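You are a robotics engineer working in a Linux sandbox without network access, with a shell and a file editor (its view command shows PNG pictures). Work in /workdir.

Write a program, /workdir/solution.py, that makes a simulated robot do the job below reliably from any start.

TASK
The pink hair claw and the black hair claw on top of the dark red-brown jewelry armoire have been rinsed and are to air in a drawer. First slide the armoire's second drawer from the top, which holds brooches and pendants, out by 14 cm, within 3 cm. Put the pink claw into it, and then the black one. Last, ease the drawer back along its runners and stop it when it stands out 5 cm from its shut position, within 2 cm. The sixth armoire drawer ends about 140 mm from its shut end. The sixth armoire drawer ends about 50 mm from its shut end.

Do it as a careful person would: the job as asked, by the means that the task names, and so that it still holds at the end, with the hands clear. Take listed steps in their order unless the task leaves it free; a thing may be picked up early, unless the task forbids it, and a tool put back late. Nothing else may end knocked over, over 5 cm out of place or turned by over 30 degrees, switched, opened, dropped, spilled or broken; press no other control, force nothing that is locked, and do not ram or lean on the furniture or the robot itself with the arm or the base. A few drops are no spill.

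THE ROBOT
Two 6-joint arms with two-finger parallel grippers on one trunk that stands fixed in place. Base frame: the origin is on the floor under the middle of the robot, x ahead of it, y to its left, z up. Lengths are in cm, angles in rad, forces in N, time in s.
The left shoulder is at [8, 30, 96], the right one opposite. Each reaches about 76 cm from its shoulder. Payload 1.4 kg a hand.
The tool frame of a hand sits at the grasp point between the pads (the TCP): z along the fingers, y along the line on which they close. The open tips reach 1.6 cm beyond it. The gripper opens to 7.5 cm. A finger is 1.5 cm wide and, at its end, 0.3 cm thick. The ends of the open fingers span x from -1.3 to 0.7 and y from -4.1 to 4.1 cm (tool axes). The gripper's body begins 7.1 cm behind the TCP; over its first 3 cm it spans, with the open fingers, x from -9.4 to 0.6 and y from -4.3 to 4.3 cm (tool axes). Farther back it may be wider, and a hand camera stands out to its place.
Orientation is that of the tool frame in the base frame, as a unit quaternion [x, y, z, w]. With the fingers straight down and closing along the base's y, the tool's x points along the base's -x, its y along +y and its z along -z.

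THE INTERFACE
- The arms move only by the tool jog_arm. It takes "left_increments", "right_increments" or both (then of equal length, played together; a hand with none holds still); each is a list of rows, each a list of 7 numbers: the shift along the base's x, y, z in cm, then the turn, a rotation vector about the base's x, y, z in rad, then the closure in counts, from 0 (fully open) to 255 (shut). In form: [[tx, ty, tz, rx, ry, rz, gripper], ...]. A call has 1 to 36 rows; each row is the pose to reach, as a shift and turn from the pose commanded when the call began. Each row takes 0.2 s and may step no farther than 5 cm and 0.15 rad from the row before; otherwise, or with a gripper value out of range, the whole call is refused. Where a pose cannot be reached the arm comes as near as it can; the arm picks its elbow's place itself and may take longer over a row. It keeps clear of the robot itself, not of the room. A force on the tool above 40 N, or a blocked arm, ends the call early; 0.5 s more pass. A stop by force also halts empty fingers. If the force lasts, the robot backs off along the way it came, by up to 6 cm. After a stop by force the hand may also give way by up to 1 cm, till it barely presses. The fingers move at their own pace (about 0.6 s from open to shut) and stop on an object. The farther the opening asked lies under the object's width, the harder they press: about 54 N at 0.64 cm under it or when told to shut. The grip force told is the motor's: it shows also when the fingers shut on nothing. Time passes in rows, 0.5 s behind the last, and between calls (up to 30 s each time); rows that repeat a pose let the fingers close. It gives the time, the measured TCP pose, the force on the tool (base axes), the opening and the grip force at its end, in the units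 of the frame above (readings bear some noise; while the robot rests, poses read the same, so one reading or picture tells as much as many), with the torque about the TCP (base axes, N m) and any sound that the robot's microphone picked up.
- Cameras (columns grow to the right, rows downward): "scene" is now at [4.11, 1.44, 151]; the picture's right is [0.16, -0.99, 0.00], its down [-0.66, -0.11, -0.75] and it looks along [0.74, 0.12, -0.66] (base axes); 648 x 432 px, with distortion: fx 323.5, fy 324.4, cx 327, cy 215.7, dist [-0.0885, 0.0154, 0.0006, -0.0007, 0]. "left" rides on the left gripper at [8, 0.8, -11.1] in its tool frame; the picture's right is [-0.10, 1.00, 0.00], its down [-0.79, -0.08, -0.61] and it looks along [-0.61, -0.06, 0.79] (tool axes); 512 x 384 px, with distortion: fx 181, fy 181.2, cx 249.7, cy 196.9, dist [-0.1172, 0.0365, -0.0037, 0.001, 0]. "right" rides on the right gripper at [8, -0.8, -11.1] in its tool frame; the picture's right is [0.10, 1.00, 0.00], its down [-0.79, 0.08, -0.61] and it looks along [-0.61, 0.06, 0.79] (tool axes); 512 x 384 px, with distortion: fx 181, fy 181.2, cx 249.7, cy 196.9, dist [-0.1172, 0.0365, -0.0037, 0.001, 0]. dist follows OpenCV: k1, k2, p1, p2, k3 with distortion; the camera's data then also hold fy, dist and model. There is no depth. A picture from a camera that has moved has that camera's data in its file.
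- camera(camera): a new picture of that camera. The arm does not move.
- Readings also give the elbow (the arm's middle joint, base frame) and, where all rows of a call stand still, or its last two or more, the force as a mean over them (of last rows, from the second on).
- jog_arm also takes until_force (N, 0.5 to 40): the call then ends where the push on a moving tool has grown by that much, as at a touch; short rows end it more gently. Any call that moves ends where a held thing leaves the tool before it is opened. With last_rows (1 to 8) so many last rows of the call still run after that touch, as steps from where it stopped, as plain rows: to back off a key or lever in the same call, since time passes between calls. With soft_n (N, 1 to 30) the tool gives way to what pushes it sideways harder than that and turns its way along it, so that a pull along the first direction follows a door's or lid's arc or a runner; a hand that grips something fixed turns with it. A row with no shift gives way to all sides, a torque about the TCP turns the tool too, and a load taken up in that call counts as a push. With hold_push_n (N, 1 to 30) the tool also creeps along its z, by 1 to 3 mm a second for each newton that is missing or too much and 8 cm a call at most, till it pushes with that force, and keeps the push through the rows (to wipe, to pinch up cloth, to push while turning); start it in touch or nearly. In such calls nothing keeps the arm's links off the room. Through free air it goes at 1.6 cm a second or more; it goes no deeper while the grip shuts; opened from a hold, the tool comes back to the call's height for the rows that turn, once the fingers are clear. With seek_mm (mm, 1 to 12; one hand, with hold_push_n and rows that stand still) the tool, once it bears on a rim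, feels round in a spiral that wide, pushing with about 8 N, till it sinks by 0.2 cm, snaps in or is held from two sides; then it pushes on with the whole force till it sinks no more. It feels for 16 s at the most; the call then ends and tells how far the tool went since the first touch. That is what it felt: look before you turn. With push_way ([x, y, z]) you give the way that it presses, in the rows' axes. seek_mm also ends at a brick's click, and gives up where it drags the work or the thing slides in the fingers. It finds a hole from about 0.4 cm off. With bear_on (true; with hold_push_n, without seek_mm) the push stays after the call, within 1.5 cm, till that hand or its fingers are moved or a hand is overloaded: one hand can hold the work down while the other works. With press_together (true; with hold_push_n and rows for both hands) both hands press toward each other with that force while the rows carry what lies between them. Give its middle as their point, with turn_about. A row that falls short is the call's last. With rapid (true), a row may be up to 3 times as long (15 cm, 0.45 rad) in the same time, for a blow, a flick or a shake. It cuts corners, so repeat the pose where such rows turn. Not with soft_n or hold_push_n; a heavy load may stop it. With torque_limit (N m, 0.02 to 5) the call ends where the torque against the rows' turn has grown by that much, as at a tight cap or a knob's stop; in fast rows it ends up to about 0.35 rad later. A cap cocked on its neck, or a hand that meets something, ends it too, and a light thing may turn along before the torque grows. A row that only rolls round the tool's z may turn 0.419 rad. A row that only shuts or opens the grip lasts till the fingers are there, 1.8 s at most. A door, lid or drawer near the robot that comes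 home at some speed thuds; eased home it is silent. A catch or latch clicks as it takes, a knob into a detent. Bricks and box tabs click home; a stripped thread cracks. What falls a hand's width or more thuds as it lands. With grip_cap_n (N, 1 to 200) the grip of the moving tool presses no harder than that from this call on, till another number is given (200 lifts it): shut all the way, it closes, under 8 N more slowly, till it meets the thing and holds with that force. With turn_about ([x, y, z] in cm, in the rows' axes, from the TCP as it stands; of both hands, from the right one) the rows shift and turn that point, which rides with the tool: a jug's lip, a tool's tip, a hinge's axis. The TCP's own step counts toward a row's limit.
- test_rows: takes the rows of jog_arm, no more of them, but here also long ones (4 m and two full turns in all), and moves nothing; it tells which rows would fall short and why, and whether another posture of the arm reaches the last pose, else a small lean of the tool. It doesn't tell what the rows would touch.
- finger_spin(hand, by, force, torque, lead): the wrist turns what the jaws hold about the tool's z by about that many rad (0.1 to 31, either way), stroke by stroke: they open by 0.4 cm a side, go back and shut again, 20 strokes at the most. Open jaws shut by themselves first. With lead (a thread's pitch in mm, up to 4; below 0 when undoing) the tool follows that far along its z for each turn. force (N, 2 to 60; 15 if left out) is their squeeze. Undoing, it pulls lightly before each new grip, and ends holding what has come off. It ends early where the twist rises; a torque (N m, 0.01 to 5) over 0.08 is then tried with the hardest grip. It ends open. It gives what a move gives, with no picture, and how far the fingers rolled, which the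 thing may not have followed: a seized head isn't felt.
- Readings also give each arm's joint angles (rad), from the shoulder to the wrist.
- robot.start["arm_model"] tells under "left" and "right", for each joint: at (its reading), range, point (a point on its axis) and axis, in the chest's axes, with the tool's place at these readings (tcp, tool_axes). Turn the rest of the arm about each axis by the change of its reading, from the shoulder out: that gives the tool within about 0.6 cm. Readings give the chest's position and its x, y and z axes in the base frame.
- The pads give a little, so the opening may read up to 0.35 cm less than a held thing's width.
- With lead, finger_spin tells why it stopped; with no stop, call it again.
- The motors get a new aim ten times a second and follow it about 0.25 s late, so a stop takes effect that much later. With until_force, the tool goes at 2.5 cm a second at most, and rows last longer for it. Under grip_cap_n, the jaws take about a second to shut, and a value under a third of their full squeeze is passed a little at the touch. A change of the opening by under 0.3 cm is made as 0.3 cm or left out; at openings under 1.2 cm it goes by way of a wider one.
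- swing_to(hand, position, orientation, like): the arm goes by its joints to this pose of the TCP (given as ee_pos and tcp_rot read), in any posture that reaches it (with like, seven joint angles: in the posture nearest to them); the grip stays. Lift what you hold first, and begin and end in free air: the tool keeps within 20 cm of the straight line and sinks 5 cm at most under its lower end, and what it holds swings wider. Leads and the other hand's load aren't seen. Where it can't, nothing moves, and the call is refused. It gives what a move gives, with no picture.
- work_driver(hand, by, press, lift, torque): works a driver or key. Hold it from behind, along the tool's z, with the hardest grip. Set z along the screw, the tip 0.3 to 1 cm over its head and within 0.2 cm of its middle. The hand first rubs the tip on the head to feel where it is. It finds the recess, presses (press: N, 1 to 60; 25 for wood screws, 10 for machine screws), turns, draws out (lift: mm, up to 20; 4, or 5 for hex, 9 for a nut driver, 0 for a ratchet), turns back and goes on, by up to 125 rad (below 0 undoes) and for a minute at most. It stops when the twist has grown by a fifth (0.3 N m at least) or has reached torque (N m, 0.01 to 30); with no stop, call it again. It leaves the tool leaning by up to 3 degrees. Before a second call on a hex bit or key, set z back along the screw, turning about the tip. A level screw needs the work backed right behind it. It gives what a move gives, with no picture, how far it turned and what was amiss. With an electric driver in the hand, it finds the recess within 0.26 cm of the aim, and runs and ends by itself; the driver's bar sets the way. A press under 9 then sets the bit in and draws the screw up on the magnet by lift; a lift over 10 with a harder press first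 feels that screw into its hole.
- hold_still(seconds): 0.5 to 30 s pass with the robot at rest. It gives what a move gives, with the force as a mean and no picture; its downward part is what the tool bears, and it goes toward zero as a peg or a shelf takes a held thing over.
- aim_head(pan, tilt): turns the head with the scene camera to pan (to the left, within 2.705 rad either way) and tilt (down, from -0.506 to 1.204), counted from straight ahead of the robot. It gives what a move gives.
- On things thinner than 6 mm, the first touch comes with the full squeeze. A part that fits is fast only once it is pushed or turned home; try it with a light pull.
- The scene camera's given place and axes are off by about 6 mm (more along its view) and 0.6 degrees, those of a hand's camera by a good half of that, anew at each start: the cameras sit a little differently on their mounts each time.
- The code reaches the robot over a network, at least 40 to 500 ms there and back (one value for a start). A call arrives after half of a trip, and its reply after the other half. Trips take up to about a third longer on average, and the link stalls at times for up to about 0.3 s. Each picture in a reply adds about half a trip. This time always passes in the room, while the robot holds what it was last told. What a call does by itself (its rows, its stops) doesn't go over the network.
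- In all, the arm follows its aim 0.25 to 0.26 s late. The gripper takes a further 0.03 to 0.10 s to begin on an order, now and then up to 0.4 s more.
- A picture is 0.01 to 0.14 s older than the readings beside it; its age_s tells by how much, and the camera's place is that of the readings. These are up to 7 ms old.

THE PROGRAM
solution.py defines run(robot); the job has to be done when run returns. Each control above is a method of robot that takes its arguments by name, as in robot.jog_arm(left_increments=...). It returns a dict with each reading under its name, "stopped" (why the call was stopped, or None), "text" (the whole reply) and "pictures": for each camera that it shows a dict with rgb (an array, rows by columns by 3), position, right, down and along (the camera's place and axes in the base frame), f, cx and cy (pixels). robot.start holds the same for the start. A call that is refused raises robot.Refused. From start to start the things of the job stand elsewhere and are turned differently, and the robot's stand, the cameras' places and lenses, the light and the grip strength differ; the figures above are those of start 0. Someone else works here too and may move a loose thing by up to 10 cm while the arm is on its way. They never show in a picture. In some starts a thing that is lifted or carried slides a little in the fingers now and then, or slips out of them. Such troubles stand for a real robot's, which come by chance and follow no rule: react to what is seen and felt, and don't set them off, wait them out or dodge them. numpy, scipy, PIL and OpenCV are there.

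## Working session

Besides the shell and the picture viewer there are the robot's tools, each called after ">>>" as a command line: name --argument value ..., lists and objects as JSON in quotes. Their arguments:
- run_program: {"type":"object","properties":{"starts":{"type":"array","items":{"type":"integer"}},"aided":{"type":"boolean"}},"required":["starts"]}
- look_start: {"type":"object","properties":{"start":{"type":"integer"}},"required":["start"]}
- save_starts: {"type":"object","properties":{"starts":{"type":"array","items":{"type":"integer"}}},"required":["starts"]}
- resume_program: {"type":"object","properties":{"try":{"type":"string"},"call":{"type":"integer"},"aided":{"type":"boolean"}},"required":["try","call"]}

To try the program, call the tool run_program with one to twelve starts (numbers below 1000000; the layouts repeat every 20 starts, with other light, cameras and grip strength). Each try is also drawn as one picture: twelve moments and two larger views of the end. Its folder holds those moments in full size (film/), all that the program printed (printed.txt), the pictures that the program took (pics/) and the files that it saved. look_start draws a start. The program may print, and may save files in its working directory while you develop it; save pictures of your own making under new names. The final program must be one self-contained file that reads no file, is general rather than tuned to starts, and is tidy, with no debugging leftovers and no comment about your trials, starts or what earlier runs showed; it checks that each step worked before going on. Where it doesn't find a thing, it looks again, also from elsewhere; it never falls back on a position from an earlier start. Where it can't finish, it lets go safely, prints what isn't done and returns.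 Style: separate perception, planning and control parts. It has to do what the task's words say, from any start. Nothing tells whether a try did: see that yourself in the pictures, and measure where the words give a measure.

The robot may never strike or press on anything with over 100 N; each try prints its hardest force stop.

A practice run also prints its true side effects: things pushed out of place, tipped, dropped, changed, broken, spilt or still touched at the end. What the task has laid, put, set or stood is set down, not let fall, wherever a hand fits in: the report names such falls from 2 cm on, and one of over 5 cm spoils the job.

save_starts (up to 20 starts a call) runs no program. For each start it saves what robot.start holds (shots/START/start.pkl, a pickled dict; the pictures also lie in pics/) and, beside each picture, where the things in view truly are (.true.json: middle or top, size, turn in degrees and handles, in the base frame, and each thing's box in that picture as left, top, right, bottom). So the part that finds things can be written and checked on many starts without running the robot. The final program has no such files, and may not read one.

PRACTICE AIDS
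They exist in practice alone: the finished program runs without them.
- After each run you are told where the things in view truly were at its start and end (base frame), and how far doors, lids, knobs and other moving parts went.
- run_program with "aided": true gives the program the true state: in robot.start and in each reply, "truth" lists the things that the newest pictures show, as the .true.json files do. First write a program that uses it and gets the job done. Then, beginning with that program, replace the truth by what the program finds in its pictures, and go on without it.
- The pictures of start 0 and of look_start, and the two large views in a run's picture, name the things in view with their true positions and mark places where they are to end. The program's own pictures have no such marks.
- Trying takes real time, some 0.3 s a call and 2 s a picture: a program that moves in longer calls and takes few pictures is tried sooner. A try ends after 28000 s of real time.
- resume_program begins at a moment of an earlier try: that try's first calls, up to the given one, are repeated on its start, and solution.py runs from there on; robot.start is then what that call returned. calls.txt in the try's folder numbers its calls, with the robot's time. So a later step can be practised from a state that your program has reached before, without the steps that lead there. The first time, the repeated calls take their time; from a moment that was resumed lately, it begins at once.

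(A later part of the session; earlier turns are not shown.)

>>> run_program --starts '[3000,3021,3042,3063,3084,3105,3126,3147,3168,3189]'

```text
start 3000: the program ran to its end; ended at 227 s after 86 calls; force stops 0; side effects: none; picture: runs/030_start3000/film.png
truly, at the start (base frame, cm): sixth armoire drawer middle [60.1, -12.7, 86.4], slid to 0.0 (shut 0.0, open 20.0); hair claw middle [47.6, -14.5, 105.2], turned 137.0 degrees; hair claw middle [58.8, -10.2, 105.2], turned 114.0 degrees; face wash tube middle [58.3, 37.4, 81.7], turned -105.0 degrees; scrunchie middle [45.4, 48.7, 73.6]; round hairbrush middle [58.6, 44.8, 79.2], turned -135.0 degrees; glass dish middle [24.5, -50.4, 68.7], turned -135.0 degrees; deodorant stick cap middle [15.1, -54.5, 82.1], turned -143.0 degrees; green bubble bath bottle flip top middle [67.5, 35.9, 83.0], turned to -0.0 degrees (shut 0.0, open 150.0); scrunchie middle [19.1, -56.2, 104.1]; witch hazel bottle cap middle [58.6, 51.4, 82.2], turned -105.0 degrees; shower caddy middle [63.1, 43.2, 80.7], turned -93.0 degrees; deodorant stick middle [15.1, -54.5, 74.7], turned -143.0 degrees; bubble bath bottle middle [67.6, 35.9, 77.5], turned -93.0 degrees; armoire side door middle [53.1, -33.2, 62.3], turned to 0.0 degrees (shut 0.0, open 95.0); witch hazel bottle middle [58.6, 51.4, 77.5], turned -105.0 degrees
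truly, at the end (base frame, cm): sixth armoire drawer middle [56.3, -9.3, 86.4], slid to 5.05 (shut 0.0, open 20.0); hair claw middle [51.2, -12.9, 86.2], turned 134.0 degrees; hair claw middle [58.2, -4.6, 86.2], turned 32.0 degrees; scrunchie middle [19.1, -56.2, 104.1]; back scrubber middle [28.3, -68.6, 114.5], turned -125.0 degrees; scrunchie middle [12.5, -65.3, 103.6]; toothpaste tube middle [22.6, -72.8, 110.2], turned -135.0 degrees; cologne bottle cap middle [61.1, -33.2, 116.6], turned -127.0 degrees; cologne bottle middle [61.1, -33.2, 110.0], turned -127.0 degrees; woven basket middle [21.9, -76.4, 111.6], turned -135.0 degrees; deodorant stick cap middle [15.1, -54.5, 82.1], turned -143.0 degrees; body mist bottle cap middle [24.2, -78.6, 117.1], turned -135.0 degrees; polish remover bottle middle [18.0, -77.4, 110.5], turned -135.0 degrees; hot line valve middle [64.0, -47.3, 126.4], turned to 90.0 degrees (shut 0.0, open 90.0); body mist bottle middle [54.4, -41.9, 151.4], turned -135.0 degrees
truly, parts that move: sixth armoire drawer slides from 0 (shut) to 200 (open) mm: 0 at the start, 0 to 154.4 on the way, 50.5 at the end; green bubble bath bottle flip top turns from 0 (shut) to 150 (open) degrees: -0 at the start, -0 to -0 on the way, -0 at the end; armoire side door turns from 0 (shut) to 95 (open) degrees: 0 at the start, 0 to 0 on the way, 0 at the end; pink hair claw jaw turns from 0 (shut) to 45 (open) degrees: -0 at the start, -0 to -0 on the way, -0 at the end; top armoire drawer slides from 0 (shut) to 200 (open) mm: 0 at the start, 0 to 0 on the way, 0 at the end; fifth armoire drawer slides from 0 (shut) to 200 (open) mm: 0 at the start, 0 to 0 on the way, 0 at the end; hot line valve turns from 0 (shut) to 90 (open) degrees: 90 at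 the start, 90 to 90 on the way, 90 at the end; black hair claw jaw turns from 0 (shut) to 45 (open) degrees: -0 at the start, -0 to -0 on the way, -0 at the end

start 3021: the program ran to its end; ended at 237 s after 90 calls; force stops 0; side effects: none; picture: runs/030_start3021/film.png
truly, at the start (base frame, cm): sixth armoire drawer middle [76.4, 18.5, 86.4], slid to 0.0 (shut 0.0, open 20.0); hair claw middle [71.6, 21.4, 105.2], turned 89.0 degrees; hair claw middle [68.6, 5.7, 105.2], turned 94.0 degrees; face wash tube middle [39.8, 52.7, 81.7], turned -60.0 degrees; round hairbrush middle [34.8, 58.1, 79.2], turned -90.0 degrees; green bubble bath bottle flip top middle [47.3, 58.1, 83.0], turned to -0.0 degrees (shut 0.0, open 150.0); scrunchie middle [22.6, 51.5, 73.6]; bubble bath bottle middle [47.4, 58.2, 77.5], turned -48.0 degrees; shower caddy middle [39.1, 60.2, 80.7], turned -48.0 degrees; witch hazel bottle cap middle [30.0, 62.8, 82.2], turned -60.0 degrees; witch hazel bottle middle [30.0, 62.8, 77.5], turned -60.0 degrees; deodorant stick cap middle [74.2, -42.9, 82.1], turned -98.0 degrees; pink hair claw jaw middle [73.3, 21.4, 104.4], turned to -0.0 degrees (shut 0.0, open 45.0); hair roller middle [38.9, 43.7, 52.7], turned -90.0 degrees; top armoire drawer middle [77.5, 18.6, 93.9], slid to 0.0 (shut 0.0, open 20.0); deodorant stick middle [74.2, -42.9, 74.7], turned -98.0 degrees
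truly, at the end (base frame, cm): sixth armoire drawer middle [71.5, 18.2, 86.4], slid to 4.95 (shut 0.0, open 20.0); hair claw middle [69.4, 23.0, 86.2], turned 90.0 degrees; hair claw middle [70.0, 14.4, 86.2], turned 87.0 degrees; round hairbrush middle [34.8, 58.1, 79.2], turned -90.0 degrees; face wash tube middle [39.8, 52.7, 81.7], turned -60.0 degrees; witch hazel bottle cap middle [30.0, 62.8, 82.2], turned -60.0 degrees; blue lotion bottle pump middle [42.4, 63.7, 86.8], slid to -0.0 (shut 0.0, open 1.2); scrunchie middle [22.6, 51.5, 73.6]; green bubble bath bottle flip top middle [47.3, 58.1, 83.0], turned to -0.0 degrees (shut 0.0, open 150.0)
truly, parts that move: sixth armoire drawer slides from 0 (shut) to 200 (open) mm: 0 at the start, 0 to 155.9 on the way, 49.5 at the end; green bubble bath bottle flip top turns from 0 (shut) to 150 (open) degrees: -0 at the start, -0 to -0 on the way, -0 at the end; pink hair claw jaw turns from 0 (shut) to 45 (open) degrees: -0 at the start, -0 to 0.1 on the way, -0 at the end; top armoire drawer slides from 0 (shut) to 200 (open) mm: 0 at the start, 0 to 0 on the way, 0 at the end; fifth armoire drawer slides from 0 (shut) to 200 (open) mm: 0 at the start, 0 to 0 on the way, 0 at the end; black hair claw jaw turns from 0 (shut) to 45 (open) degrees: -0 at the start, -0 to -0 on the way, -0 at the end; fourth armoire drawer slides from 0 (shut) to 200 (open) mm: 0 at the start, 0 to 0 on the way, 0 at the end; armoire lid turns from 0 (shut) to 88 (open) degrees: -0 at the start, -0 to -0 on the way, -0 at the end

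start 3042: the program ran to its end; ended at 246 s after 90 calls; force stops 0; side effects: none; picture: runs/030_start3042/film.png
truly, at the start (base frame, cm): sixth armoire drawer middle [67.2, -5.6, 86.4], slid to 0.0 (shut 0.0, open 20.0); hair claw middle [71.1, 8.5, 105.2], turned -158.0 degrees; hair claw middle [54.8, -4.9, 105.2], turned -104.0 degrees; witch hazel bottle middle [41.0, -50.9, 76.2], turned -128.0 degrees; deodorant stick cap middle [22.1, -47.5, 82.1], turned -143.0 degrees; glass dish middle [31.6, -43.3, 68.7], turned -135.0 degrees; deodorant stick middle [22.1, -47.5, 74.7], turned -143.0 degrees; face wash tube middle [65.4, 44.5, 81.7], turned -105.0 degrees; conditioner bottle middle [36.8, -58.0, 76.4], turned -131.0 degrees; scrunchie middle [52.4, 55.8, 73.6]; black hair claw jaw middle [53.2, -4.5, 104.4], turned to -0.0 degrees (shut 0.0, open 45.0); armoire side door middle [60.2, -26.2, 62.3], turned to 0.0 degrees (shut 0.0, open 95.0); round hairbrush middle [65.7, 51.9, 79.2], turned -135.0 degrees; cologne bottle middle [68.2, -26.1, 110.0], turned -127.0 degrees; top armoire drawer middle [68.0, -6.3, 93.9], slid to 0.0 (shut 0.0, open 20.0); green bubble bath bottle flip top middle [74.6, 43.0, 83.0], turned to -0.0 degrees (shut 0.0, open 150.0)
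truly, at the end (base frame, cm): sixth armoire drawer middle [63.4, -2.3, 86.4], slid to 5.04 (shut 0.0, open 20.0); hair claw middle [65.9, 2.5, 86.2], turned 143.0 degrees; hair claw middle [57.9, -4.5, 86.2], turned 167.0 degrees; scrunchie middle [26.2, -49.2, 104.1]; scrunchie middle [19.6, -58.2, 103.6]; back scrubber middle [35.4, -61.5, 114.5], turned -125.0 degrees; toothpaste tube middle [29.7, -65.8, 110.2], turned -135.0 degrees; polish remover bottle cap middle [25.1, -70.4, 117.5], turned -135.0 degrees; woven basket middle [29.0, -69.3, 111.6], turned -135.0 degrees; polish remover bottle middle [25.1, -70.4, 110.5], turned -135.0 degrees; body mist bottle cap middle [31.3, -71.6, 117.1], turned -135.0 degrees; body mist bottle middle [31.3, -71.6, 109.8], turned -135.0 degrees; mousse can cap middle [20.5, -75.0, 118.0], turned -135.0 degrees; deodorant stick cap middle [22.1, -47.5, 82.1], turned -143.0 degrees; mousse can middle [20.5, -75.0, 110.8], turned -135.0 degrees; micellar water bottle middle [26.3, -76.5, 110.0], turned -135.0 degrees
truly, parts that move: sixth armoire drawer slides from 0 (shut) to 200 (open) mm: 0 at the start, 0 to 153.8 on the way, 50.4 at the end; black hair claw jaw turns from 0 (shut) to 45 (open) degrees: -0 at the start, -0 to -0 on the way, -0 at the end; armoire side door turns from 0 (shut) to 95 (open) degrees: 0 at the start, 0 to 0 on the way, 0 at the end; top armoire drawer slides from 0 (shut) to 200 (open) mm: 0 at the start, 0 to 0 on the way, 0 at the end; green bubble bath bottle flip top turns from 0 (shut) to 150 (open) degrees: -0 at the start, -0 to -0 on the way, -0 at the end; fifth armoire drawer slides from 0 (shut) to 200 (open) mm: 0 at the start, 0 to 0 on the way, 0 at the end; armoire lid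 turns from 0 (shut) to 88 (open) degrees: -0 at the start, -0 to -0 on the way, -0 at the end; fourth armoire drawer slides from 0 (shut) to 200 (open) mm: 0 at the start, 0 to 0 on the way, 0 at the end

start 3063: the program ran to its end; ended at 219 s after 90 calls; force stops 0; side effects: none; picture: runs/030_start3063/film.png
truly, at the start (base frame, cm): sixth armoire drawer middle [60.1, -26.8, 86.4], slid to 0.0 (shut 0.0, open 20.0); hair claw middle [65.4, -15.8, 105.2], turned 38.0 degrees; hair claw middle [59.7, -24.0, 105.2], turned 113.0 degrees; scrunchie middle [45.4, 34.6, 73.6]; round hairbrush middle [58.6, 30.7, 79.2], turned -135.0 degrees; witch hazel bottle cap middle [58.6, 37.3, 82.2], turned -105.0 degrees; face wash tube middle [58.3, 23.3, 81.7], turned -105.0 degrees; witch hazel bottle middle [58.6, 37.3, 77.5], turned -105.0 degrees; shower caddy middle [63.1, 29.0, 80.7], turned -93.0 degrees; blue lotion bottle pump middle [67.9, 29.2, 86.8], slid to -0.0 (shut 0.0, open 1.2); green bubble bath bottle flip top middle [67.5, 21.8, 83.0], turned to -0.0 degrees (shut 0.0, open 150.0); micellar water bottle cap middle [68.5, 36.2, 83.6], turned -105.0 degrees; lotion bottle middle [67.9, 28.8, 78.3], turned -93.0 degrees; bubble bath bottle middle [67.6, 21.8, 77.5], turned -93.0 degrees; micellar water bottle middle [68.5, 36.2, 78.3], turned -105.0 degrees; top armoire drawer middle [60.9, -27.5, 93.9], slid to 0.0 (shut 0.0, open 20.0)
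truly, at the end (base frame, cm): sixth armoire drawer middle [56.0, -23.3, 86.4], slid to 5.37 (shut 0.0, open 20.0); hair claw middle [52.0, -28.9, 86.6], turned -39.0 degrees; hair claw middle [55.2, -23.0, 86.2], turned 46.0 degrees; scrunchie middle [19.1, -70.4, 104.1]; cologne bottle cap middle [61.1, -47.3, 116.6], turned -127.0 degrees; cologne bottle middle [61.1, -47.3, 110.0], turned -127.0 degrees; brooch middle [48.0, -28.2, 84.5], turned 91.0 degrees; pink hair claw jaw middle [50.9, -30.2, 85.9], turned to -0.0 degrees (shut 0.0, open 45.0); armoire lid middle [64.3, -30.7, 102.2], turned to -0.0 degrees (shut 0.0, open 88.0); top armoire drawer middle [60.9, -27.5, 93.9], slid to 0.0 (shut 0.0, open 20.0); back scrubber middle [28.3, -82.7, 114.5], turned -125.0 degrees
truly, parts that move: sixth armoire drawer slides from 0 (shut) to 200 (open) mm: 0 at the start, 0 to 153.8 on the way, 53.7 at the end; blue lotion bottle pump slides from 0 (shut) to 12 (open) mm: -0 at the start, -0 to -0 on the way, -0 at the end; green bubble bath bottle flip top turns from 0 (shut) to 150 (open) degrees: -0 at the start, -0 to -0 on the way, -0 at the end; top armoire drawer slides from 0 (shut) to 200 (open) mm: 0 at the start, 0 to 0 on the way, 0 at the end; fifth armoire drawer slides from 0 (shut) to 200 (open) mm: 0 at the start, 0 to 0 on the way, 0 at the end; black hair claw jaw turns from 0 (shut) to 45 (open) degrees: -0 at the start, -0 to -0 on the way, -0 at the end; fourth armoire drawer slides from 0 (shut) to 200 (open) mm: 0 at the start, 0 to 0 on the way, 0 at the end; armoire lid turns from 0 (shut) to 88 (open) degrees: -0 at the start, -0 to -0 on the way, -0 at the end

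start 3084: the program ran to its end; ended at 230 s after 90 calls; force stops 0; side effects: none; picture: runs/030_start3084/film.png
truly, at the start (base frame, cm): sixth armoire drawer middle [67.2, -33.9, 86.4], slid to 0.0 (shut 0.0, open 20.0); hair claw middle [69.6, -35.9, 105.2], turned 22.0 degrees; hair claw middle [61.6, -34.6, 105.2], turned -119.0 degrees; scrunchie middle [52.4, 27.5, 73.6]; witch hazel bottle cap middle [65.6, 30.2, 82.2], turned -105.0 degrees; round hairbrush middle [65.7, 23.6, 79.2], turned -135.0 degrees; witch hazel bottle middle [65.6, 30.2, 77.5], turned -105.0 degrees; face wash tube middle [65.4, 16.2, 81.7], turned -105.0 degrees; shower caddy middle [70.2, 21.9, 80.7], turned -93.0 degrees; black hair claw jaw middle [60.1, -33.8, 104.4], turned to -0.0 degrees (shut 0.0, open 45.0); micellar water bottle cap middle [75.6, 29.2, 83.6], turned -105.0 degrees; blue lotion bottle pump middle [75.0, 22.1, 86.8], slid to -0.0 (shut 0.0, open 1.2); micellar water bottle middle [75.6, 29.2, 78.3], turned -105.0 degrees; lotion bottle middle [75.0, 21.7, 78.3], turned -93.0 degrees; top armoire drawer middle [68.0, -34.5, 93.9], slid to 0.0 (shut 0.0, open 20.0); fifth armoire drawer middle [67.1, -33.8, 77.0], slid to 0.0 (shut 0.0, open 20.0)
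truly, at the end (base frame, cm): sixth armoire drawer middle [63.4, -30.6, 86.4], slid to 4.99 (shut 0.0, open 20.0); hair claw middle [61.5, -32.8, 86.2], turned 31.0 degrees; hair claw middle [66.7, -27.2, 86.2], turned -153.0 degrees; scrunchie middle [26.2, -77.4, 104.1]
truly, parts that move: sixth armoire drawer slides from 0 (shut) to 200 (open) mm: 0 at the start, 0 to 152.6 on the way, 49.9 at the end; black hair claw jaw turns from 0 (shut) to 45 (open) degrees: -0 at the start, -0 to -0 on the way, -0 at the end; blue lotion bottle pump slides from 0 (shut) to 12 (open) mm: -0 at the start, -0 to -0 on the way, -0 at the end; top armoire drawer slides from 0 (shut) to 200 (open) mm: 0 at the start, 0 to 0 on the way, 0 at the end; fifth armoire drawer slides from 0 (shut) to 200 (open) mm: 0 at the start, 0 to 0 on the way, 0 at the end; fourth armoire drawer slides from 0 (shut) to 200 (open) mm: 0 at the start, 0 to 0 on the way, 0 at the end; pink hair claw jaw turns from 0 (shut) to 45 (open) degrees: -0 at the start, -0 to 45 on the way, -0 at the end; armoire lid turns from 0 (shut) to 88 (open) degrees: -0 at the start, -0 to -0 on the way, -0 at the end

start 3105: the program ran to its end; ended at 225 s after 89 calls; force stops 0; side effects: none; picture: runs/030_start3105/film.png
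truly, at the start (base frame, cm): sixth armoire drawer middle [60.1, -26.8, 86.4], slid to 0.0 (shut 0.0, open 20.0); hair claw middle [64.5, -17.5, 105.2], turned 127.0 degrees; hair claw middle [56.7, -38.0, 105.2], turned -135.0 degrees; scrunchie middle [45.4, 34.6, 73.6]; round hairbrush middle [58.6, 30.7, 79.2], turned -135.0 degrees; witch hazel bottle cap middle [58.6, 37.3, 82.2], turned -105.0 degrees; face wash tube middle [58.3, 23.3, 81.7], turned -105.0 degrees; witch hazel bottle middle [58.6, 37.3, 77.5], turned -105.0 degrees; shower caddy middle [63.1, 29.0, 80.7], turned -93.0 degrees; blue lotion bottle pump middle [67.9, 29.2, 86.8], slid to -0.0 (shut 0.0, open 1.2); green bubble bath bottle flip top middle [67.5, 21.8, 83.0], turned to -0.0 degrees (shut 0.0, open 150.0); micellar water bottle cap middle [68.5, 36.2, 83.6], turned -105.0 degrees; lotion bottle middle [67.9, 28.8, 78.3], turned -93.0 degrees; bubble bath bottle middle [67.6, 21.8, 77.5], turned -93.0 degrees; micellar water bottle middle [68.5, 36.2, 78.3], turned -105.0 degrees; top armoire drawer middle [60.9, -27.5, 93.9], slid to 0.0 (shut 0.0, open 20.0)
truly, at the end (base frame, cm): sixth armoire drawer middle [56.1, -23.3, 86.4], slid to 5.3 (shut 0.0, open 20.0); hair claw middle [52.6, -25.1, 86.2], turned 67.0 degrees; hair claw middle [60.4, -20.3, 86.2], turned -158.0 degrees; scrunchie middle [19.1, -70.4, 104.1]; cologne bottle cap middle [61.1, -47.3, 116.6], turned -127.0 degrees; cologne bottle middle [61.1, -47.3, 110.0], turned -127.0 degrees; brooch middle [48.0, -28.2, 84.5], turned 91.0 degrees; armoire lid middle [64.3, -30.7, 102.2], turned to -0.0 degrees (shut 0.0, open 88.0); back scrubber middle [28.3, -82.7, 114.5], turned -125.0 degrees; top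 armoire drawer middle [60.9, -27.5, 93.9], slid to 0.0 (shut 0.0, open 20.0)
truly, parts that move: sixth armoire drawer slides from 0 (shut) to 200 (open) mm: 0 at the start, 0 to 154.5 on the way, 53 at the end; blue lotion bottle pump slides from 0 (shut) to 12 (open) mm: -0 at the start, -0 to -0 on the way, -0 at the end; green bubble bath bottle flip top turns from 0 (shut) to 150 (open) degrees: -0 at the start, -0 to -0 on the way, -0 at the end; top armoire drawer slides from 0 (shut) to 200 (open) mm: 0 at the start, 0 to 0 on the way, 0 at the end; fifth armoire drawer slides from 0 (shut) to 200 (open) mm: 0 at the start, 0 to 0 on the way, 0 at the end; black hair claw jaw turns from 0 (shut) to 45 (open) degrees: -0 at the start, -0 to -0 on the way, -0 at the end; fourth armoire drawer slides from 0 (shut) to 200 (open) mm: 0 at the start, 0 to 0 on the way, 0 at the end; armoire lid turns from 0 (shut) to 88 (open) degrees: -0 at the start, -0 to -0 on the way, -0 at the end

start 3126: the program ran to its end; ended at 217 s after 86 calls; force stops 0; side effects: none; picture: runs/030_start3126/film.png
truly, at the start (base frame, cm): sixth armoire drawer middle [67.2, -26.8, 86.4], slid to 0.0 (shut 0.0, open 20.0); hair claw middle [64.2, -23.2, 105.2], turned 121.0 degrees; hair claw middle [53.6, -33.7, 105.2], turned -157.0 degrees; scrunchie middle [52.4, 34.6, 73.6]; round hairbrush middle [65.7, 30.7, 79.2], turned -135.0 degrees; black hair claw jaw middle [52.9, -32.1, 104.4], turned to -0.0 degrees (shut 0.0, open 45.0); witch hazel bottle cap middle [65.6, 37.3, 82.2], turned -105.0 degrees; face wash tube middle [65.4, 23.3, 81.7], turned -105.0 degrees; witch hazel bottle middle [65.6, 37.3, 77.5], turned -105.0 degrees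; shower caddy middle [70.2, 29.0, 80.7], turned -93.0 degrees; blue lotion bottle pump middle [75.0, 29.2, 86.8], slid to -0.0 (shut 0.0, open 1.2); green bubble bath bottle flip top middle [74.6, 21.8, 83.0], turned to -0.0 degrees (shut 0.0, open 150.0); micellar water bottle cap middle [75.6, 36.2, 83.6], turned -105.0 degrees; lotion bottle middle [75.0, 28.8, 78.3], turned -93.0 degrees; bubble bath bottle middle [74.6, 21.8, 77.5], turned -93.0 degrees; top armoire drawer middle [68.0, -27.5, 93.9], slid to 0.0 (shut 0.0, open 20.0)
truly, at the end (base frame, cm): sixth armoire drawer middle [63.2, -23.4, 86.4], slid to 5.24 (shut 0.0, open 20.0); hair claw middle [60.9, -24.1, 86.2], turned 40.0 degrees; hair claw middle [70.7, -16.7, 86.2], turned -146.0 degrees; scrunchie middle [26.2, -70.4, 104.1]; scrunchie middle [19.6, -79.4, 103.6]
truly, parts that move: sixth armoire drawer slides from 0 (shut) to 200 (open) mm: 0 at the start, 0 to 154.1 on the way, 52.4 at the end; black hair claw jaw turns from 0 (shut) to 45 (open) degrees: -0 at the start, -0 to -0 on the way, -0 at the end; blue lotion bottle pump slides from 0 (shut) to 12 (open) mm: -0 at the start, -0 to -0 on the way, -0 at the end; green bubble bath bottle flip top turns from 0 (shut) to 150 (open) degrees: -0 at the start, -0 to -0 on the way, -0 at the end; top armoire drawer slides from 0 (shut) to 200 (open) mm: 0 at the start, 0 to 0 on the way, 0 at the end; fifth armoire drawer slides from 0 (shut) to 200 (open) mm: 0 at the start, 0 to 0 on the way, 0 at the end; pink hair claw jaw turns from 0 (shut) to 45 (open) degrees: -0 at the start, -0 to -0 on the way, -0 at the end; fourth armoire drawer slides from 0 (shut) to 200 (open) mm: 0 at the start, 0 to 0 on the way, 0 at the end

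start 3147: the program ran to its end; ended at 216 s after 90 calls; force stops 0; side effects: none; picture: runs/030_start3147/film.png
truly, at the start (base frame, cm): sixth armoire drawer middle [66.4, 23.5, 86.4], slid to 0.0 (shut 0.0, open 20.0); hair claw middle [60.4, 40.8, 105.2], turned 174.0 degrees; hair claw middle [59.0, 4.1, 105.2], turned 36.0 degrees; deodorant stick cap middle [64.2, -37.9, 82.1], turned -98.0 degrees; face wash tube middle [29.8, 57.7, 81.7], turned -60.0 degrees; deodorant stick middle [64.2, -37.9, 74.7], turned -98.0 degrees; body mist bottle cap middle [64.0, -45.8, 79.9], turned -90.0 degrees; body mist bottle middle [64.0, -45.8, 73.0], turned -90.0 degrees; scrunchie middle [68.3, -36.2, 104.1]; antacid bottle cap middle [65.0, -51.4, 82.1], turned -100.0 degrees; green bubble bath bottle flip top middle [37.3, 63.1, 83.0], turned to -0.0 degrees (shut 0.0, open 150.0); glass dish middle [68.0, -28.3, 68.7], turned -90.0 degrees; bubble bath bottle middle [37.4, 63.2, 77.5], turned -48.0 degrees; pink hair claw jaw middle [60.6, 42.4, 104.4], turned to -0.0 degrees (shut 0.0, open 45.0); antacid bottle middle [65.0, -51.4, 74.4], turned -100.0 degrees; shower caddy middle [29.1, 65.2, 80.7], turned -48.0 degrees
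truly, at the end (base frame, cm): sixth armoire drawer middle [61.4, 23.2, 86.4], slid to 5.02 (shut 0.0, open 20.0); hair claw middle [60.8, 17.4, 86.2], turned -179.0 degrees; hair claw middle [59.6, 28.5, 86.2], turned 77.0 degrees; face wash tube middle [29.8, 57.7, 81.7], turned -60.0 degrees; blue lotion bottle pump middle [32.4, 68.7, 86.8], slid to -0.0 (shut 0.0, open 1.2); round hairbrush middle [24.8, 63.1, 79.2], turned -90.0 degrees; green bubble bath bottle flip top middle [37.3, 63.1, 83.0], turned to -0.0 degrees (shut 0.0, open 150.0)
truly, parts that move: sixth armoire drawer slides from 0 (shut) to 200 (open) mm: 0 at the start, 0 to 155.2 on the way, 50.2 at the end; green bubble bath bottle flip top turns from 0 (shut) to 150 (open) degrees: -0 at the start, -0 to -0 on the way, -0 at the end; pink hair claw jaw turns from 0 (shut) to 45 (open) degrees: -0 at the start, -0 to -0 on the way, -0 at the end; relief valve lever turns from 0 (shut) to 50 (open) degrees: -0 at the start, -0 to -0 on the way, -0 at the end; blue lotion bottle pump slides from 0 (shut) to 12 (open) mm: -0 at the start, -0 to -0 on the way, -0 at the end; top armoire drawer slides from 0 (shut) to 200 (open) mm: 0 at the start, 0 to 0 on the way, 0 at the end; black hair claw jaw turns from 0 (shut) to 45 (open) degrees: -0 at the start, -0 to -0 on the way, -0 at the end; fifth armoire drawer slides from 0 (shut) to 200 (open) mm: 0 at the start, 0 to 0 on the way, 0 at the end

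start 3168: the program ran to its end; ended at 256 s after 91 calls; force stops 0; side effects: none; picture: runs/030_start3168/film.png
truly, at the start (base frame, cm): sixth armoire drawer middle [60.1, -19.7, 86.4], slid to 0.0 (shut 0.0, open 20.0); hair claw middle [61.3, -9.7, 105.2], turned -33.0 degrees; hair claw middle [44.7, -31.2, 105.2], turned -168.0 degrees; scrunchie middle [45.4, 41.7, 73.6]; face wash tube middle [58.3, 30.3, 81.7], turned -105.0 degrees; round hairbrush middle [58.6, 37.7, 79.2], turned -135.0 degrees; black hair claw jaw middle [44.3, -29.5, 104.4], turned to -0.0 degrees (shut 0.0, open 45.0); shower caddy middle [63.1, 36.1, 80.7], turned -93.0 degrees; green bubble bath bottle flip top middle [67.5, 28.9, 83.0], turned to -0.0 degrees (shut 0.0, open 150.0); glass dish middle [24.5, -57.5, 68.7], turned -135.0 degrees; blue lotion bottle pump middle [67.9, 36.3, 86.8], slid to -0.0 (shut 0.0, open 1.2); bubble bath bottle middle [67.6, 28.8, 77.5], turned -93.0 degrees; lotion bottle middle [67.9, 35.8, 78.3], turned -93.0 degrees; deodorant stick middle [15.1, -61.6, 74.7], turned -143.0 degrees; micellar water bottle cap middle [68.5, 43.3, 83.6], turned -105.0 degrees; micellar water bottle middle [68.5, 43.3, 78.3], turned -105.0 degrees
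truly, at the end (base frame, cm): sixth armoire drawer middle [56.2, -16.4, 86.4], slid to 5.14 (shut 0.0, open 20.0); hair claw middle [53.7, -19.4, 86.2], turned -32.0 degrees; scrunchie middle [19.1, -63.3, 104.1]; back scrubber middle [28.3, -75.7, 114.5], turned -125.0 degrees; cologne bottle cap middle [61.1, -40.3, 116.6], turned -127.0 degrees; cologne bottle middle [61.1, -40.3, 110.0], turned -127.0 degrees; toothpaste tube middle [22.6, -79.9, 110.2], turned -135.0 degrees; deodorant stick cap middle [15.1, -61.6, 82.1], turned -143.0 degrees; hot line valve middle [64.0, -54.4, 126.4], turned to 90.0 degrees (shut 0.0, open 90.0); woven basket middle [21.9, -83.4, 111.6], turned -135.0 degrees
truly, parts that move: sixth armoire drawer slides from 0 (shut) to 200 (open) mm: 0 at the start, 0 to 153.4 on the way, 51.4 at the end; black hair claw jaw turns from 0 (shut) to 45 (open) degrees: -0 at the start, -0 to -0 on the way, -0 at the end; green bubble bath bottle flip top turns from 0 (shut) to 150 (open) degrees: -0 at the start, -0 to -0 on the way, -0 at the end; blue lotion bottle pump slides from 0 (shut) to 12 (open) mm: -0 at the start, -0 to -0 on the way, -0 at the end; armoire side door turns from 0 (shut) to 95 (open) degrees: 0 at the start, 0 to 0 on the way, 0 at the end; top armoire drawer slides from 0 (shut) to 200 (open) mm: 0 at the start, 0 to 0 on the way, 0 at the end; fifth armoire drawer slides from 0 (shut) to 200 (open) mm: 0 at the start, 0 to 0 on the way, 0 at the end; armoire lid turns from 0 (shut) to 88 (open) degrees: -0 at the start, -0 to -0 on the way, -0 at the end

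start 3189: the program ran to its end; ended at 265 s after 111 calls; force stops 0; side effects: none; picture: runs/030_start3189/film.png
truly, at the start (base frame, cm): sixth armoire drawer middle [67.2, -26.8, 86.4], slid to 0.0 (shut 0.0, open 20.0); hair claw middle [75.0, -17.2, 105.2], turned -31.0 degrees; hair claw middle [64.4, -20.8, 105.2], turned -84.0 degrees; scrunchie middle [52.4, 34.6, 73.6]; round hairbrush middle [65.7, 30.7, 79.2], turned -135.0 degrees; witch hazel bottle cap middle [65.6, 37.3, 82.2], turned -105.0 degrees; face wash tube middle [65.4, 23.3, 81.7], turned -105.0 degrees; witch hazel bottle middle [65.6, 37.3, 77.5], turned -105.0 degrees; shower caddy middle [70.2, 29.0, 80.7], turned -93.0 degrees; blue lotion bottle pump middle [75.0, 29.2, 86.8], slid to -0.0 (shut 0.0, open 1.2); green bubble bath bottle flip top middle [74.6, 21.8, 83.0], turned to -0.0 degrees (shut 0.0, open 150.0); black hair claw jaw middle [62.7, -20.9, 104.4], turned to -0.0 degrees (shut 0.0, open 45.0); lotion bottle middle [75.0, 28.8, 78.3], turned -93.0 degrees; bubble bath bottle middle [74.6, 21.8, 77.5], turned -93.0 degrees; top armoire drawer middle [68.0, -27.5, 93.9], slid to 0.0 (shut 0.0, open 20.0); micellar water bottle middle [75.6, 36.2, 78.3], turned -105.0 degrees
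truly, at the end (base frame, cm): sixth armoire drawer middle [63.4, -23.5, 86.4], slid to 5.04 (shut 0.0, open 20.0); hair claw middle [59.3, -26.0, 86.2], turned 33.0 degrees; hair claw middle [66.4, -20.8, 86.2], turned -142.0 degrees; scrunchie middle [26.2, -70.4, 104.1]; scrunchie middle [19.6, -79.4, 103.6]
truly, parts that move: sixth armoire drawer slides from 0 (shut) to 200 (open) mm: 0 at the start, 0 to 153.4 on the way, 50.4 at the end; blue lotion bottle pump slides from 0 (shut) to 12 (open) mm: -0 at the start, -0 to -0 on the way, -0 at the end; green bubble bath bottle flip top turns from 0 (shut) to 150 (open) degrees: -0 at the start, -0 to -0 on the way, -0 at the end; black hair claw jaw turns from 0 (shut) to 45 (open) degrees: -0 at the start, -0 to -0 on the way, -0 at the end; top armoire drawer slides from 0 (shut) to 200 (open) mm: 0 at the start, 0 to 0 on the way, 0 at the end; fifth armoire drawer slides from 0 (shut) to 200 (open) mm: 0 at the start, 0 to 0 on the way, 0 at the end; fourth armoire drawer slides from 0 (shut) to 200 (open) mm: 0 at the start, 0 to 0 on the way, 0 at the end; armoire lid turns from 0 (shut) to 88 (open) degrees: -0 at the start, -0 to -0 on the way, -0 at the end
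```

```bash
cd /workdir && cat src/50_planning.py
```

```text
# ------------------------------------------------------------------ planning

@dataclass
class World:
    """What is known of the things' places, in the armoire's frame.  The trinkets are points
    on the drawer's floor, given as they lie when it is shut."""
    opening: float = 0.0
    claws: dict = field(default_factory=dict)
    trinkets: KDTree = field(default_factory=lambda: KDTree(np.zeros((0, 2))))
    robot_base: Pose = None

    def without(self, colour):
        return replace(self, claws={name: claw for name, claw in self.claws.items() if name != colour})

    def boxes(self):
        """The obstacles, as rows of centre, half sizes and yaw."""
        def row(corners, frame):
            low, high = np.min(corners, 0), np.max(corners, 0)
            return [*frame.carry([(low + high) / 2])[0], *(high - low) / 2, heading_of(frame.R[:, 0])]

        rows = [row(box, level_pose((0, 0, 0), 0)) for box in solid_boxes(self.opening) + ROOM_BOXES]
        rows += [row(box, self.robot_base) for box in TRUNK_BOXES]
        for claw in self.claws.values():
            rows += [row(CLAW_RESTS[claw.rest].carry(part), level_pose(claw.spot, claw.yaw))
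                     for part in CLAW_PARTS]
        return np.array(rows, np.float32)

    def trinket_room(self, points):
        """For each set of points, the least level distance of its low ones to the trinkets (3 at most)."""
        distances, _ = self.trinkets.query(points[..., :2] - (self.opening, 0), distance_upper_bound=3)
        return np.minimum(distances + np.maximum(points[..., 2] - TRAY_Z - 2.2, 0), 3).min(-1)

    def support(self, places):
        """How far places lie inside the area, seen from above, of the top and the open drawer."""
        u, v = places[..., 0], np.abs(places[..., 1])
        over_top = np.minimum(-2.5 - u, 21.0 - v)
        return np.maximum(over_top, np.minimum(self.opening + FRONT_BACK - u, TRAY_HALF - v))


def clearance(centres, radii, boxes):
    """For each set of balls, its least distance to the boxes (negative inside; 6 at most)."""
    x, y, z = np.ascontiguousarray(np.moveaxis(centres, -1, 0), np.float32)
    radii = radii.astype(np.float32)
    least = np.full(x.shape, 6, np.float32)
    for cx, cy, cz, hx, hy, hz, yaw in boxes:
        a, b = x - cx, y - cy
        if yaw:
            a, b = a * np.cos(yaw) + b * np.sin(yaw), b * np.cos(yaw) - a * np.sin(yaw)
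        a, b, c = np.abs(a) - hx, np.abs(b) - hy, np.abs(z - cz) - hz
        outside = np.sqrt(np.maximum(a, 0) ** 2 + np.maximum(b, 0) ** 2 + np.maximum(c, 0) ** 2)
        np.minimum(least, outside + np.minimum(np.maximum(np.maximum(a, b), c), 0) - radii, out=least)
    return least.min(-1)


def lack(value, wanted, scale):
    """The cost of falling short of a wanted value."""
    return (np.maximum(wanted - value, 0) / scale) ** 2


def strain(room, slack, wanted_room):
    """The cost of passing close to things or to the limits of the joints."""
    return lack(room, wanted_room, 0.45) + lack(room, 0.2, 0.08) + lack(slack, 0.12, 0.05) + lack(slack, 0.03, 0.008)


@dataclass
class Body:
    """An arm with its gripper at one opening, and with what it holds, as balls.
    `fore` marks the balls of the fingers' ends and of the load."""
    arm: Arm
    balls: np.ndarray
    fore: np.ndarray

    @staticmethod
    def of(arm, gap, held=None):
        hand = hand_balls(arm.side, gap)
        load = np.c_[held.carry(CLAW_SKIN), np.zeros(len(CLAW_SKIN))] if held else np.zeros((0, 4))
        return Body(arm, np.vstack([hand, load]), np.r_[hand[:, 2] > -3, np.ones(len(load), bool)])

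    def room(self, q, boxes, tool=None):
        """Clearance at these joint angles; a tool pose that is out of reach may be given too."""
        reached, skeleton = self.arm.forward(q)
        centres = np.concatenate([(tool or reached).carry(self.balls[:, :3]), arm_ball_centres(skeleton)], -2)
        return clearance(centres, np.r_[self.balls[:, 3], ARM_RADII], boxes)

    def check(self, tool, boxes):
        """Clearance and joint slack at these poses of the tool."""
        q, slack = self.arm.inverse(tool)
        return self.room(q, boxes, tool), slack

    def check_at(self, surface, tool, boxes):
        """The same for work at the box `surface`, which only the fore balls may come close to."""
        fore = self.balls[self.fore]
        room, slack = replace(self, balls=self.balls[~self.fore]).check(tool, boxes)
        return np.minimum(room, clearance(tool.carry(fore[:, :3]), fore[:, 3], np.delete(boxes, surface, 0))), slack


@dataclass
class Stroke:
    """A straight move of the tool to a pose, from `way` away of it, with the fingers `gap` apart.
    `row` holds the figures that it was laid out from."""
    arm: Arm
    pose: Pose
    way: np.ndarray
    gap: float
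    cost: float = 0.0
    room: float = 0.0
    slack: float = 0.0
    row: np.ndarray = None

    @property
    def feasible(self):
        return self.room > 0.1 and self.slack > 0.02

    def along(self, shares):
        """The tool's poses at these shares of the way out; the shares make the first axis."""
        return self.pose.shifted(np.multiply.outer(shares, self.way))


def best_stroke(lay_out, low, high, trials=240, rounds=12, like=None):
    """The stroke of least cost among those that lay_out makes of rows between the bounds.
    The search takes in the surroundings of an earlier stroke, if one is given."""
    seeds = []
    if like:
        scatter = np.random.default_rng(0).normal(0, 0.03, (trials // 4, len(low)))
        seeds = [like.row, np.clip(like.row + scatter * np.subtract(high, low), low, high)]
    row, _ = minimise(lambda rows: lay_out(rows).cost, low, high, trials, rounds, seeds)
    many = lay_out(row[None])
    return Stroke(many.arm, many.pose[0], many.way[0], many.gap,
                  float(many.cost[0]), float(many.room[0]), float(many.slack[0]), row)


def way_back(R, slant):
    """A direction back from the fingertips that keeps to the plane of the pads."""
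    return R[..., 0] * np.sin(slant)[..., None] - R[..., 2] * np.cos(slant)[..., None]


FINGERS_DOWN = np.diag([-1.0, 1.0, -1.0])
FINGERS_TO_FRONT = np.array([[0.0, 0, -1], [0, -1, 0], [-1, 0, 0]])
KNOB_GAP = 4.4
KNOB_RETREAT = 0.6
LIFT = 3.0
RELEASE_HEIGHT = 0.3


def leaning_tool(heading, pitch, roll=0.0):
    """Orientations with the fingers pitched from straight down toward a heading."""
    level = turn(np.multiply.outer(heading, UP))
    return level @ turn(np.multiply.outer(roll, OUT)) @ turn(np.multiply.outer(-pitch, ALONG)) @ FINGERS_DOWN


def plan_knob_grip(arm, world, goal):
    """How to take the drawer's knob so that it can be slid to the opening `goal`."""
    body, gripping = Body.of(arm, KNOB_GAP), Body.of(arm, KNOB_WIDTH)
    knob = np.array([KNOB_U + world.opening, 0, KNOB_HEIGHTS[DRAWER]])
    slide = (goal - world.opening) * OUT
    before, after = world.boxes(), replace(world, opening=goal).boxes()
    tips = gripping.balls[gripping.balls[:, 2] > 0, :3]

    def lay_out(rows):
        roll, skew, pitch = rows.T
        R = turn(np.outer(roll, OUT)) @ turn(np.outer(skew, UP)) @ turn(np.outer(pitch, ALONG)) @ FINGERS_TO_FRONT
        lead = -((tips - [-0.5, 0, 0]) @ np.swapaxes(R, 1, 2))[..., 0].min(-1) + 0.15
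        depth = (lead - (KNOB_U - PLATE_U) + 0.25) / -R[:, 0, 2]
        pose = Pose(R, knob + 0.5 * R[..., 0] - depth[:, None] * R[..., 2])
        stroke = Stroke(arm, pose, -9 * R[..., 2], KNOB_GAP)
        coming, going = stroke.along([0, 0.5, 1]), stroke.along([0, 0.3, KNOB_RETREAT]).shifted(slide)
        room, slack = np.minimum(body.check(coming, before), body.check(going, after)).min(1)
        slack = np.minimum(slack, arm.inverse(pose.shifted(slide / 2))[1])
        cost = (strain(room, slack, 1.5) + lack(slack, 0.3, 0.3) + (skew / 0.15) ** 2 + (pitch / 0.6) ** 2
                + lack(1.7 - depth, 1.0, 0.15) + 0.3 * np.sin(roll) ** 2)
        return replace(stroke, cost=cost, room=room, slack=slack)

    return best_stroke(lay_out, (-np.pi, -0.4, -1.0), (np.pi, 0.4, 1.0))


def plan_look(arm, mount, world, corners, eye):
    """A pose from which the hand's camera, near the place `eye`, has the corners in the part of its
    picture that the gripper leaves free."""
    body, boxes = Body.of(arm, FULL_GAP), world.boxes()
    ahead = heading_of(eye - arm.base.p)

    def lay_out(rows):
        R = leaning_tool(ahead + rows[:, 3], rows[:, 4], rows[:, 5])
        pose = Pose(R, eye + rows[:, :3] - R @ mount.p)
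        seen = (pose @ mount).inverse().carry(corners)
        right, down = np.arctan2(seen[..., 0], seen[..., 2]), np.arctan2(seen[..., 1], seen[..., 2])
        framing = lack(-np.abs(right), -0.85, 0.1) + lack(down, -0.75, 0.05) + lack(-down, 0.1, 0.15)
        room, slack = body.check(pose, boxes)
        cost = strain(room, slack, 3.5) + framing.sum(1) + np.sum((rows[:, :3] / (2.0, 6.0, 5.0)) ** 2, 1)
        return Stroke(arm, pose, 0 * pose.p, FULL_GAP, cost, room, slack)

    return best_stroke(lay_out, (-8, -12, -6, -1.3, -0.6, -0.5), (8, 12, 10, 1.3, 1.2, 0.5), 150, 14)


def plan_tray_look(arm, mount, world):
    """A pose from which the hand's camera overlooks the floor of the open drawer."""
    front = world.opening + FRONT_BACK
    floor = lattice((-3, front), (-TRAY_HALF, TRAY_HALF), [TRAY_Z + 1])
    return plan_look(arm, mount, world, floor, np.array([front, 0, 108.0]))


def plan_top_look(arm, mount, world):
    """A pose from which the hand's camera overlooks the front part of the top."""
    return plan_look(arm, mount, world, lattice((-22, -3), (-20, 20), [TOP_Z]), np.array([10.0, 0, 126.0]))


def bite(points):
    """How far points, given in the tool's frame, lie within the outline of the pads."""
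    x, z = points[..., 0], points[..., 2]
    return np.minimum(np.minimum(0.35 - x, 1.7 - z), 0.8 * (x + 1.2) + 0.6 * (1.6 - z))


def plan_claw_grip(arm, world, colour, grip, like=None):
    """How to take a claw by a grip.  On the top, the hand may graze things if there is no other way."""
    claw, boxes = world.claws[colour], world.without(colour).boxes()
    contacts = claw.pose.carry(grip.contacts)
    corners = claw.pose.carry(CLAW_CORNERS[CLAW_CORNERS[:, 2] > grip.floor])
    middle = claw.pose.carry([CLAW_MIDDLE])
    heading = grip.heading(claw)
    surface, gap, reach, rise, graze = TOP_BOX, FULL_GAP, 6.5, 2.5, 0.35
    if claw.in_tray:
        surface, gap, reach, rise, graze = FLOOR_BOX, min(FULL_GAP, max(grip.width + 2.2, 6.0)), 9.0, 7.0, 0.0
    body = Body.of(arm, gap)
    fingers = body.balls[body.fore]
    tips = fingers[fingers[:, 2] > 1, :3]

    def lay_out(rows):
        skew, roll, pitch, ahead, height, slant = rows.T
        R = leaning_tool(heading + skew, pitch, roll)
        pad = contacts.mean(0) + ahead[:, None] * turn(np.outer(heading + skew, UP))[..., 0] + np.outer(height, UP)
        pad += R[..., 1] * dot(contacts.mean(0) - pad, R[..., 1])[:, None]
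        pose = Pose(R, pad + 0.6 * R[..., 0])
        stroke = Stroke(arm, pose, reach * way_back(R, slant), gap)
        path = pose.shifted(np.stack([0 * stroke.way, 0.5 * stroke.way, stroke.way, 0 * stroke.way + LIFT * UP]))
        room, slack = body.check_at(surface, path, boxes)
        room, slack = room.min(0), (slack + [[0], [0], [0], [0.04]]).min(0)
        skim = (pose.carry(fingers[:, :3])[..., 2] - fingers[:, 3]).min(-1) - claw.spot[2]
        skim -= grip.floor - (grip.floor > 0) * np.abs(R[:, 2, 1]) * (gap - grip.width) / 2
        local = pose.inverse()
        lever = np.linalg.norm((local.carry(contacts) - local.carry(middle))[..., ::2], axis=-1)
        depth = (bite(local.carry(contacts)) - 0.1 * (lever - lever.min(-1, keepdims=True))).max(-1)
        play = gap / 2 - np.abs(local.carry(corners)[..., 1]).max(-1)
        cost = (strain(room, slack, 1.3) + lack(skim, 0.65, 0.15) + lack(depth, 0.9, 0.25) + lack(depth, 0.3, 0.05)
                + lack(play, 1.3, 0.45) + (skew / 0.2) ** 2 + (roll / 0.15) ** 2 + (ahead / 2.0) ** 2
                + (slant / 0.7) ** 2 + (pitch / 1.0) ** 4 + lack(stroke.way[:, 2], rise, 2.0)
                + lack(world.trinket_room(pose.carry(tips)), 1.0, 0.4) + grip.cost)
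        return replace(stroke, cost=cost, room=np.min([room + graze, skim, depth, play], 0), slack=slack)

    return best_stroke(lay_out, (-0.6, -0.45, -0.6, -3.0, -1.0, -1.0), (0.6, 0.45, 1.65, 3.0, 2.0, 0.6), like=like)


def may_reach(arm, claw, grip):
    """A quick test of whether a grip is worth planning."""
    skew, pitch = lattice((-0.35, 0, 0.35), np.linspace(-0.4, 1.6, 11)).T
    R = leaning_tool(grip.heading(claw) + skew, pitch)
    return arm.inverse(Pose(R, claw.pose.carry(grip.contacts).mean(0) - R[..., 2]))[1].max() > -0.05


def plan_set_down(arm, world, held, width, carried, like=None):
    """How to set down in the drawer a claw that has the pose `held` in the tool's frame.
    It stands as it stood while the tool has the orientation `carried`, or one turned about z.
    The first claw keeps to one side, to leave room for the second."""
    gap = min(FULL_GAP, width + 1.4)
    body, boxes = Body.of(arm, gap, held), world.boxes()
    middle, skin = held.carry([CLAW_MIDDLE])[0], held.carry(CLAW_SKIN)
    low_parts = np.vstack([skin, body.balls[body.balls[:, 2] > 1, :3]])
    heading = heading_of(-arm.base.p) - heading_of(carried[:, 1]) + np.pi / 2
    first = not any(claw.in_tray for claw in world.claws.values())

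    def lay_out(rows):
        yaw, lean_u, lean_v, u, v, slant = rows.T
        R = turn(np.c_[lean_u, lean_v, 0 * u]) @ turn(np.outer(heading + yaw, UP)) @ carried
        lowest = (low_parts @ R[:, 2].T).min(0)
        pose = Pose(R, np.c_[u, v, TRAY_Z + RELEASE_HEIGHT - lowest] - R @ middle * [1, 1, 0])
        way = way_back(R, slant)
        way *= 9.0 / np.maximum(way[:, 2:], 0.6)
        stroke = Stroke(arm, pose, way, gap)
        room, slack = np.min(body.check_at(FLOOR_BOX, stroke.along([0, 0.25, 0.5, 0.75, 1]), boxes), 1)
        centre = pose.p + R @ middle
        roll = dot(np.c_[lean_u, lean_v], (R @ held.R[:, 0])[:, :2])
        footing = world.trinket_room(pose.carry(skin) * [1, 1, 0])
        cost = (strain(room, slack, 1.6) + (lean_u ** 2 + lean_v ** 2) / 0.3 ** 2 + (slant / 1.5) ** 2
                + lack(TRAY_Z + 2.6, centre[:, 2], 0.35) + lack(way[:, 2], 9, 1.0) + lack(footing, 0.7, 0.13)
                + lack(world.trinket_room(pose.carry(low_parts)), 1.2, 0.45) + first * lack(np.abs(v), 4.5, 2.5)
                + lack(world.support(centre + way), 3.5, 1.2) + lack(0.2, np.abs(roll), 0.12))
        return replace(stroke, cost=cost, room=room, slack=slack)

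    front, side = world.opening + FRONT_BACK - 1.5, TRAY_HALF - 2.5
    strokes = [best_stroke(lay_out, (-np.pi, -1, -1, -4, low, -1.0), (np.pi, 1, 1, front, high, 0.6), 220, 16, like)
               for low, high in [(-side, 0), (0, side)]]
    return min(strokes, key=lambda stroke: stroke.cost)


@dataclass
class Transfer:
    """How to move a claw: the grip on it, the stroke to take it and the stroke to set it down."""
    colour: str
    grip: Grip
    take: Stroke
    put: Stroke


def plan_transfer(arms, world, colour, failed=()):
    """The best way to set a claw down in the drawer, or None.  Those that have failed count less."""
    claw = world.claws[colour]
    options = []
    for arm in arms:
        for grip in GRIPS[claw.rest]:
            too_fine = grip.floor > 0 and claw.in_tray and claw.match < 0.85
            if not too_fine and may_reach(arm, claw, grip):
                take = plan_claw_grip(arm, world, colour, grip)
                failures = sum(plan.grip is grip and plan.take.arm.side == arm.side for plan in failed)
                options.append((take.cost + 4 * failures, grip, take))
    best, least = None, np.inf
    for cost, grip, take in sorted(options, key=lambda option: option[0]):
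        if take.feasible and cost + 1.5 < least:
            held = take.pose.inverse() @ claw.pose
            put = plan_set_down(take.arm, world.without(colour), held, grip.width, take.pose.R)
            if put.feasible and cost + put.cost < least:
                best, least = Transfer(colour, grip, take, put), cost + put.cost
                note("  option", grip.axis, grip.flipped, grip.width, describe(take), describe(put))  # dev
    return best


def plan_escape(body, tool, world):
    """A short shift, level or rising, that takes the tool farthest from what is near it."""
    shifts = 5 * unit(lattice((-1, 0, 1), (-1, 0, 1), (2, 0)))
    room, slack = body.check(tool.shifted(np.multiply.outer((0.25, 0.5, 1), shifts)), world.boxes())
    return shifts[(room - lack(slack, 0.03, 0.02)).sum(0).argmax()]


def plan_route(body, start, end, world, carrying=False):
    """Joint angles from start to end round the obstacles, and the least clearance on the way.
    What is carried stays low, and over the top or the drawer."""
    boxes = world.boxes()
    ends = body.room(np.array([start, end]), boxes)

    def paths(rows, count):
        share = np.linspace(0, 1, count)[:, None]
        bulges = np.pad(rows.reshape(-1, 2, 4), ((0, 0), (0, 0), (0, 2)))
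        q = start + share * (end - start) + np.sin(np.pi * share * (1, 2)) @ bulges
        return np.clip(q, *(body.arm.model.limits + (0.02, -0.02)).T)

    def cost(rows):
        q = paths(rows, 18)
        places = body.arm.forward(q)[0].p
        gone = np.linalg.norm(places - places[:, :1], axis=-1), np.linalg.norm(places - places[:, -1:], axis=-1)
        wanted = np.minimum(np.minimum(ends[0] + 0.3 * gone[0], ends[1] + 0.3 * gone[1]), 2.2 if carrying else 3.5)
        slack = body.arm.model.slack(q)
        total = lack(body.room(q, boxes), wanted, 0.3) + lack(slack, np.minimum(slack[:, [0, -1]].min(), 0.1), 0.02)
        if carrying:
            total += lack(world.support(places), 3.0, 2.0) + lack(TOP_Z + 5, places[..., 2], 3.0)
        return total.mean(1) + 3 * dot(rows, rows)

    best = np.zeros(8)
    if cost(best[None])[0] > 0.05:
        reach = np.array([0.5, 0.9, 0.9, 0.9, 0.25, 0.4, 0.4, 0.4])
        near = np.random.default_rng(0).normal(0, 0.2, (100, 8)) * reach
        best, _ = minimise(cost, -reach, reach, 80, 14, [best, near])
    q = paths(best[None], 60)[0]
    return q, float(np.min(body.room(q, boxes) - min(ends.min(), 0)))
```

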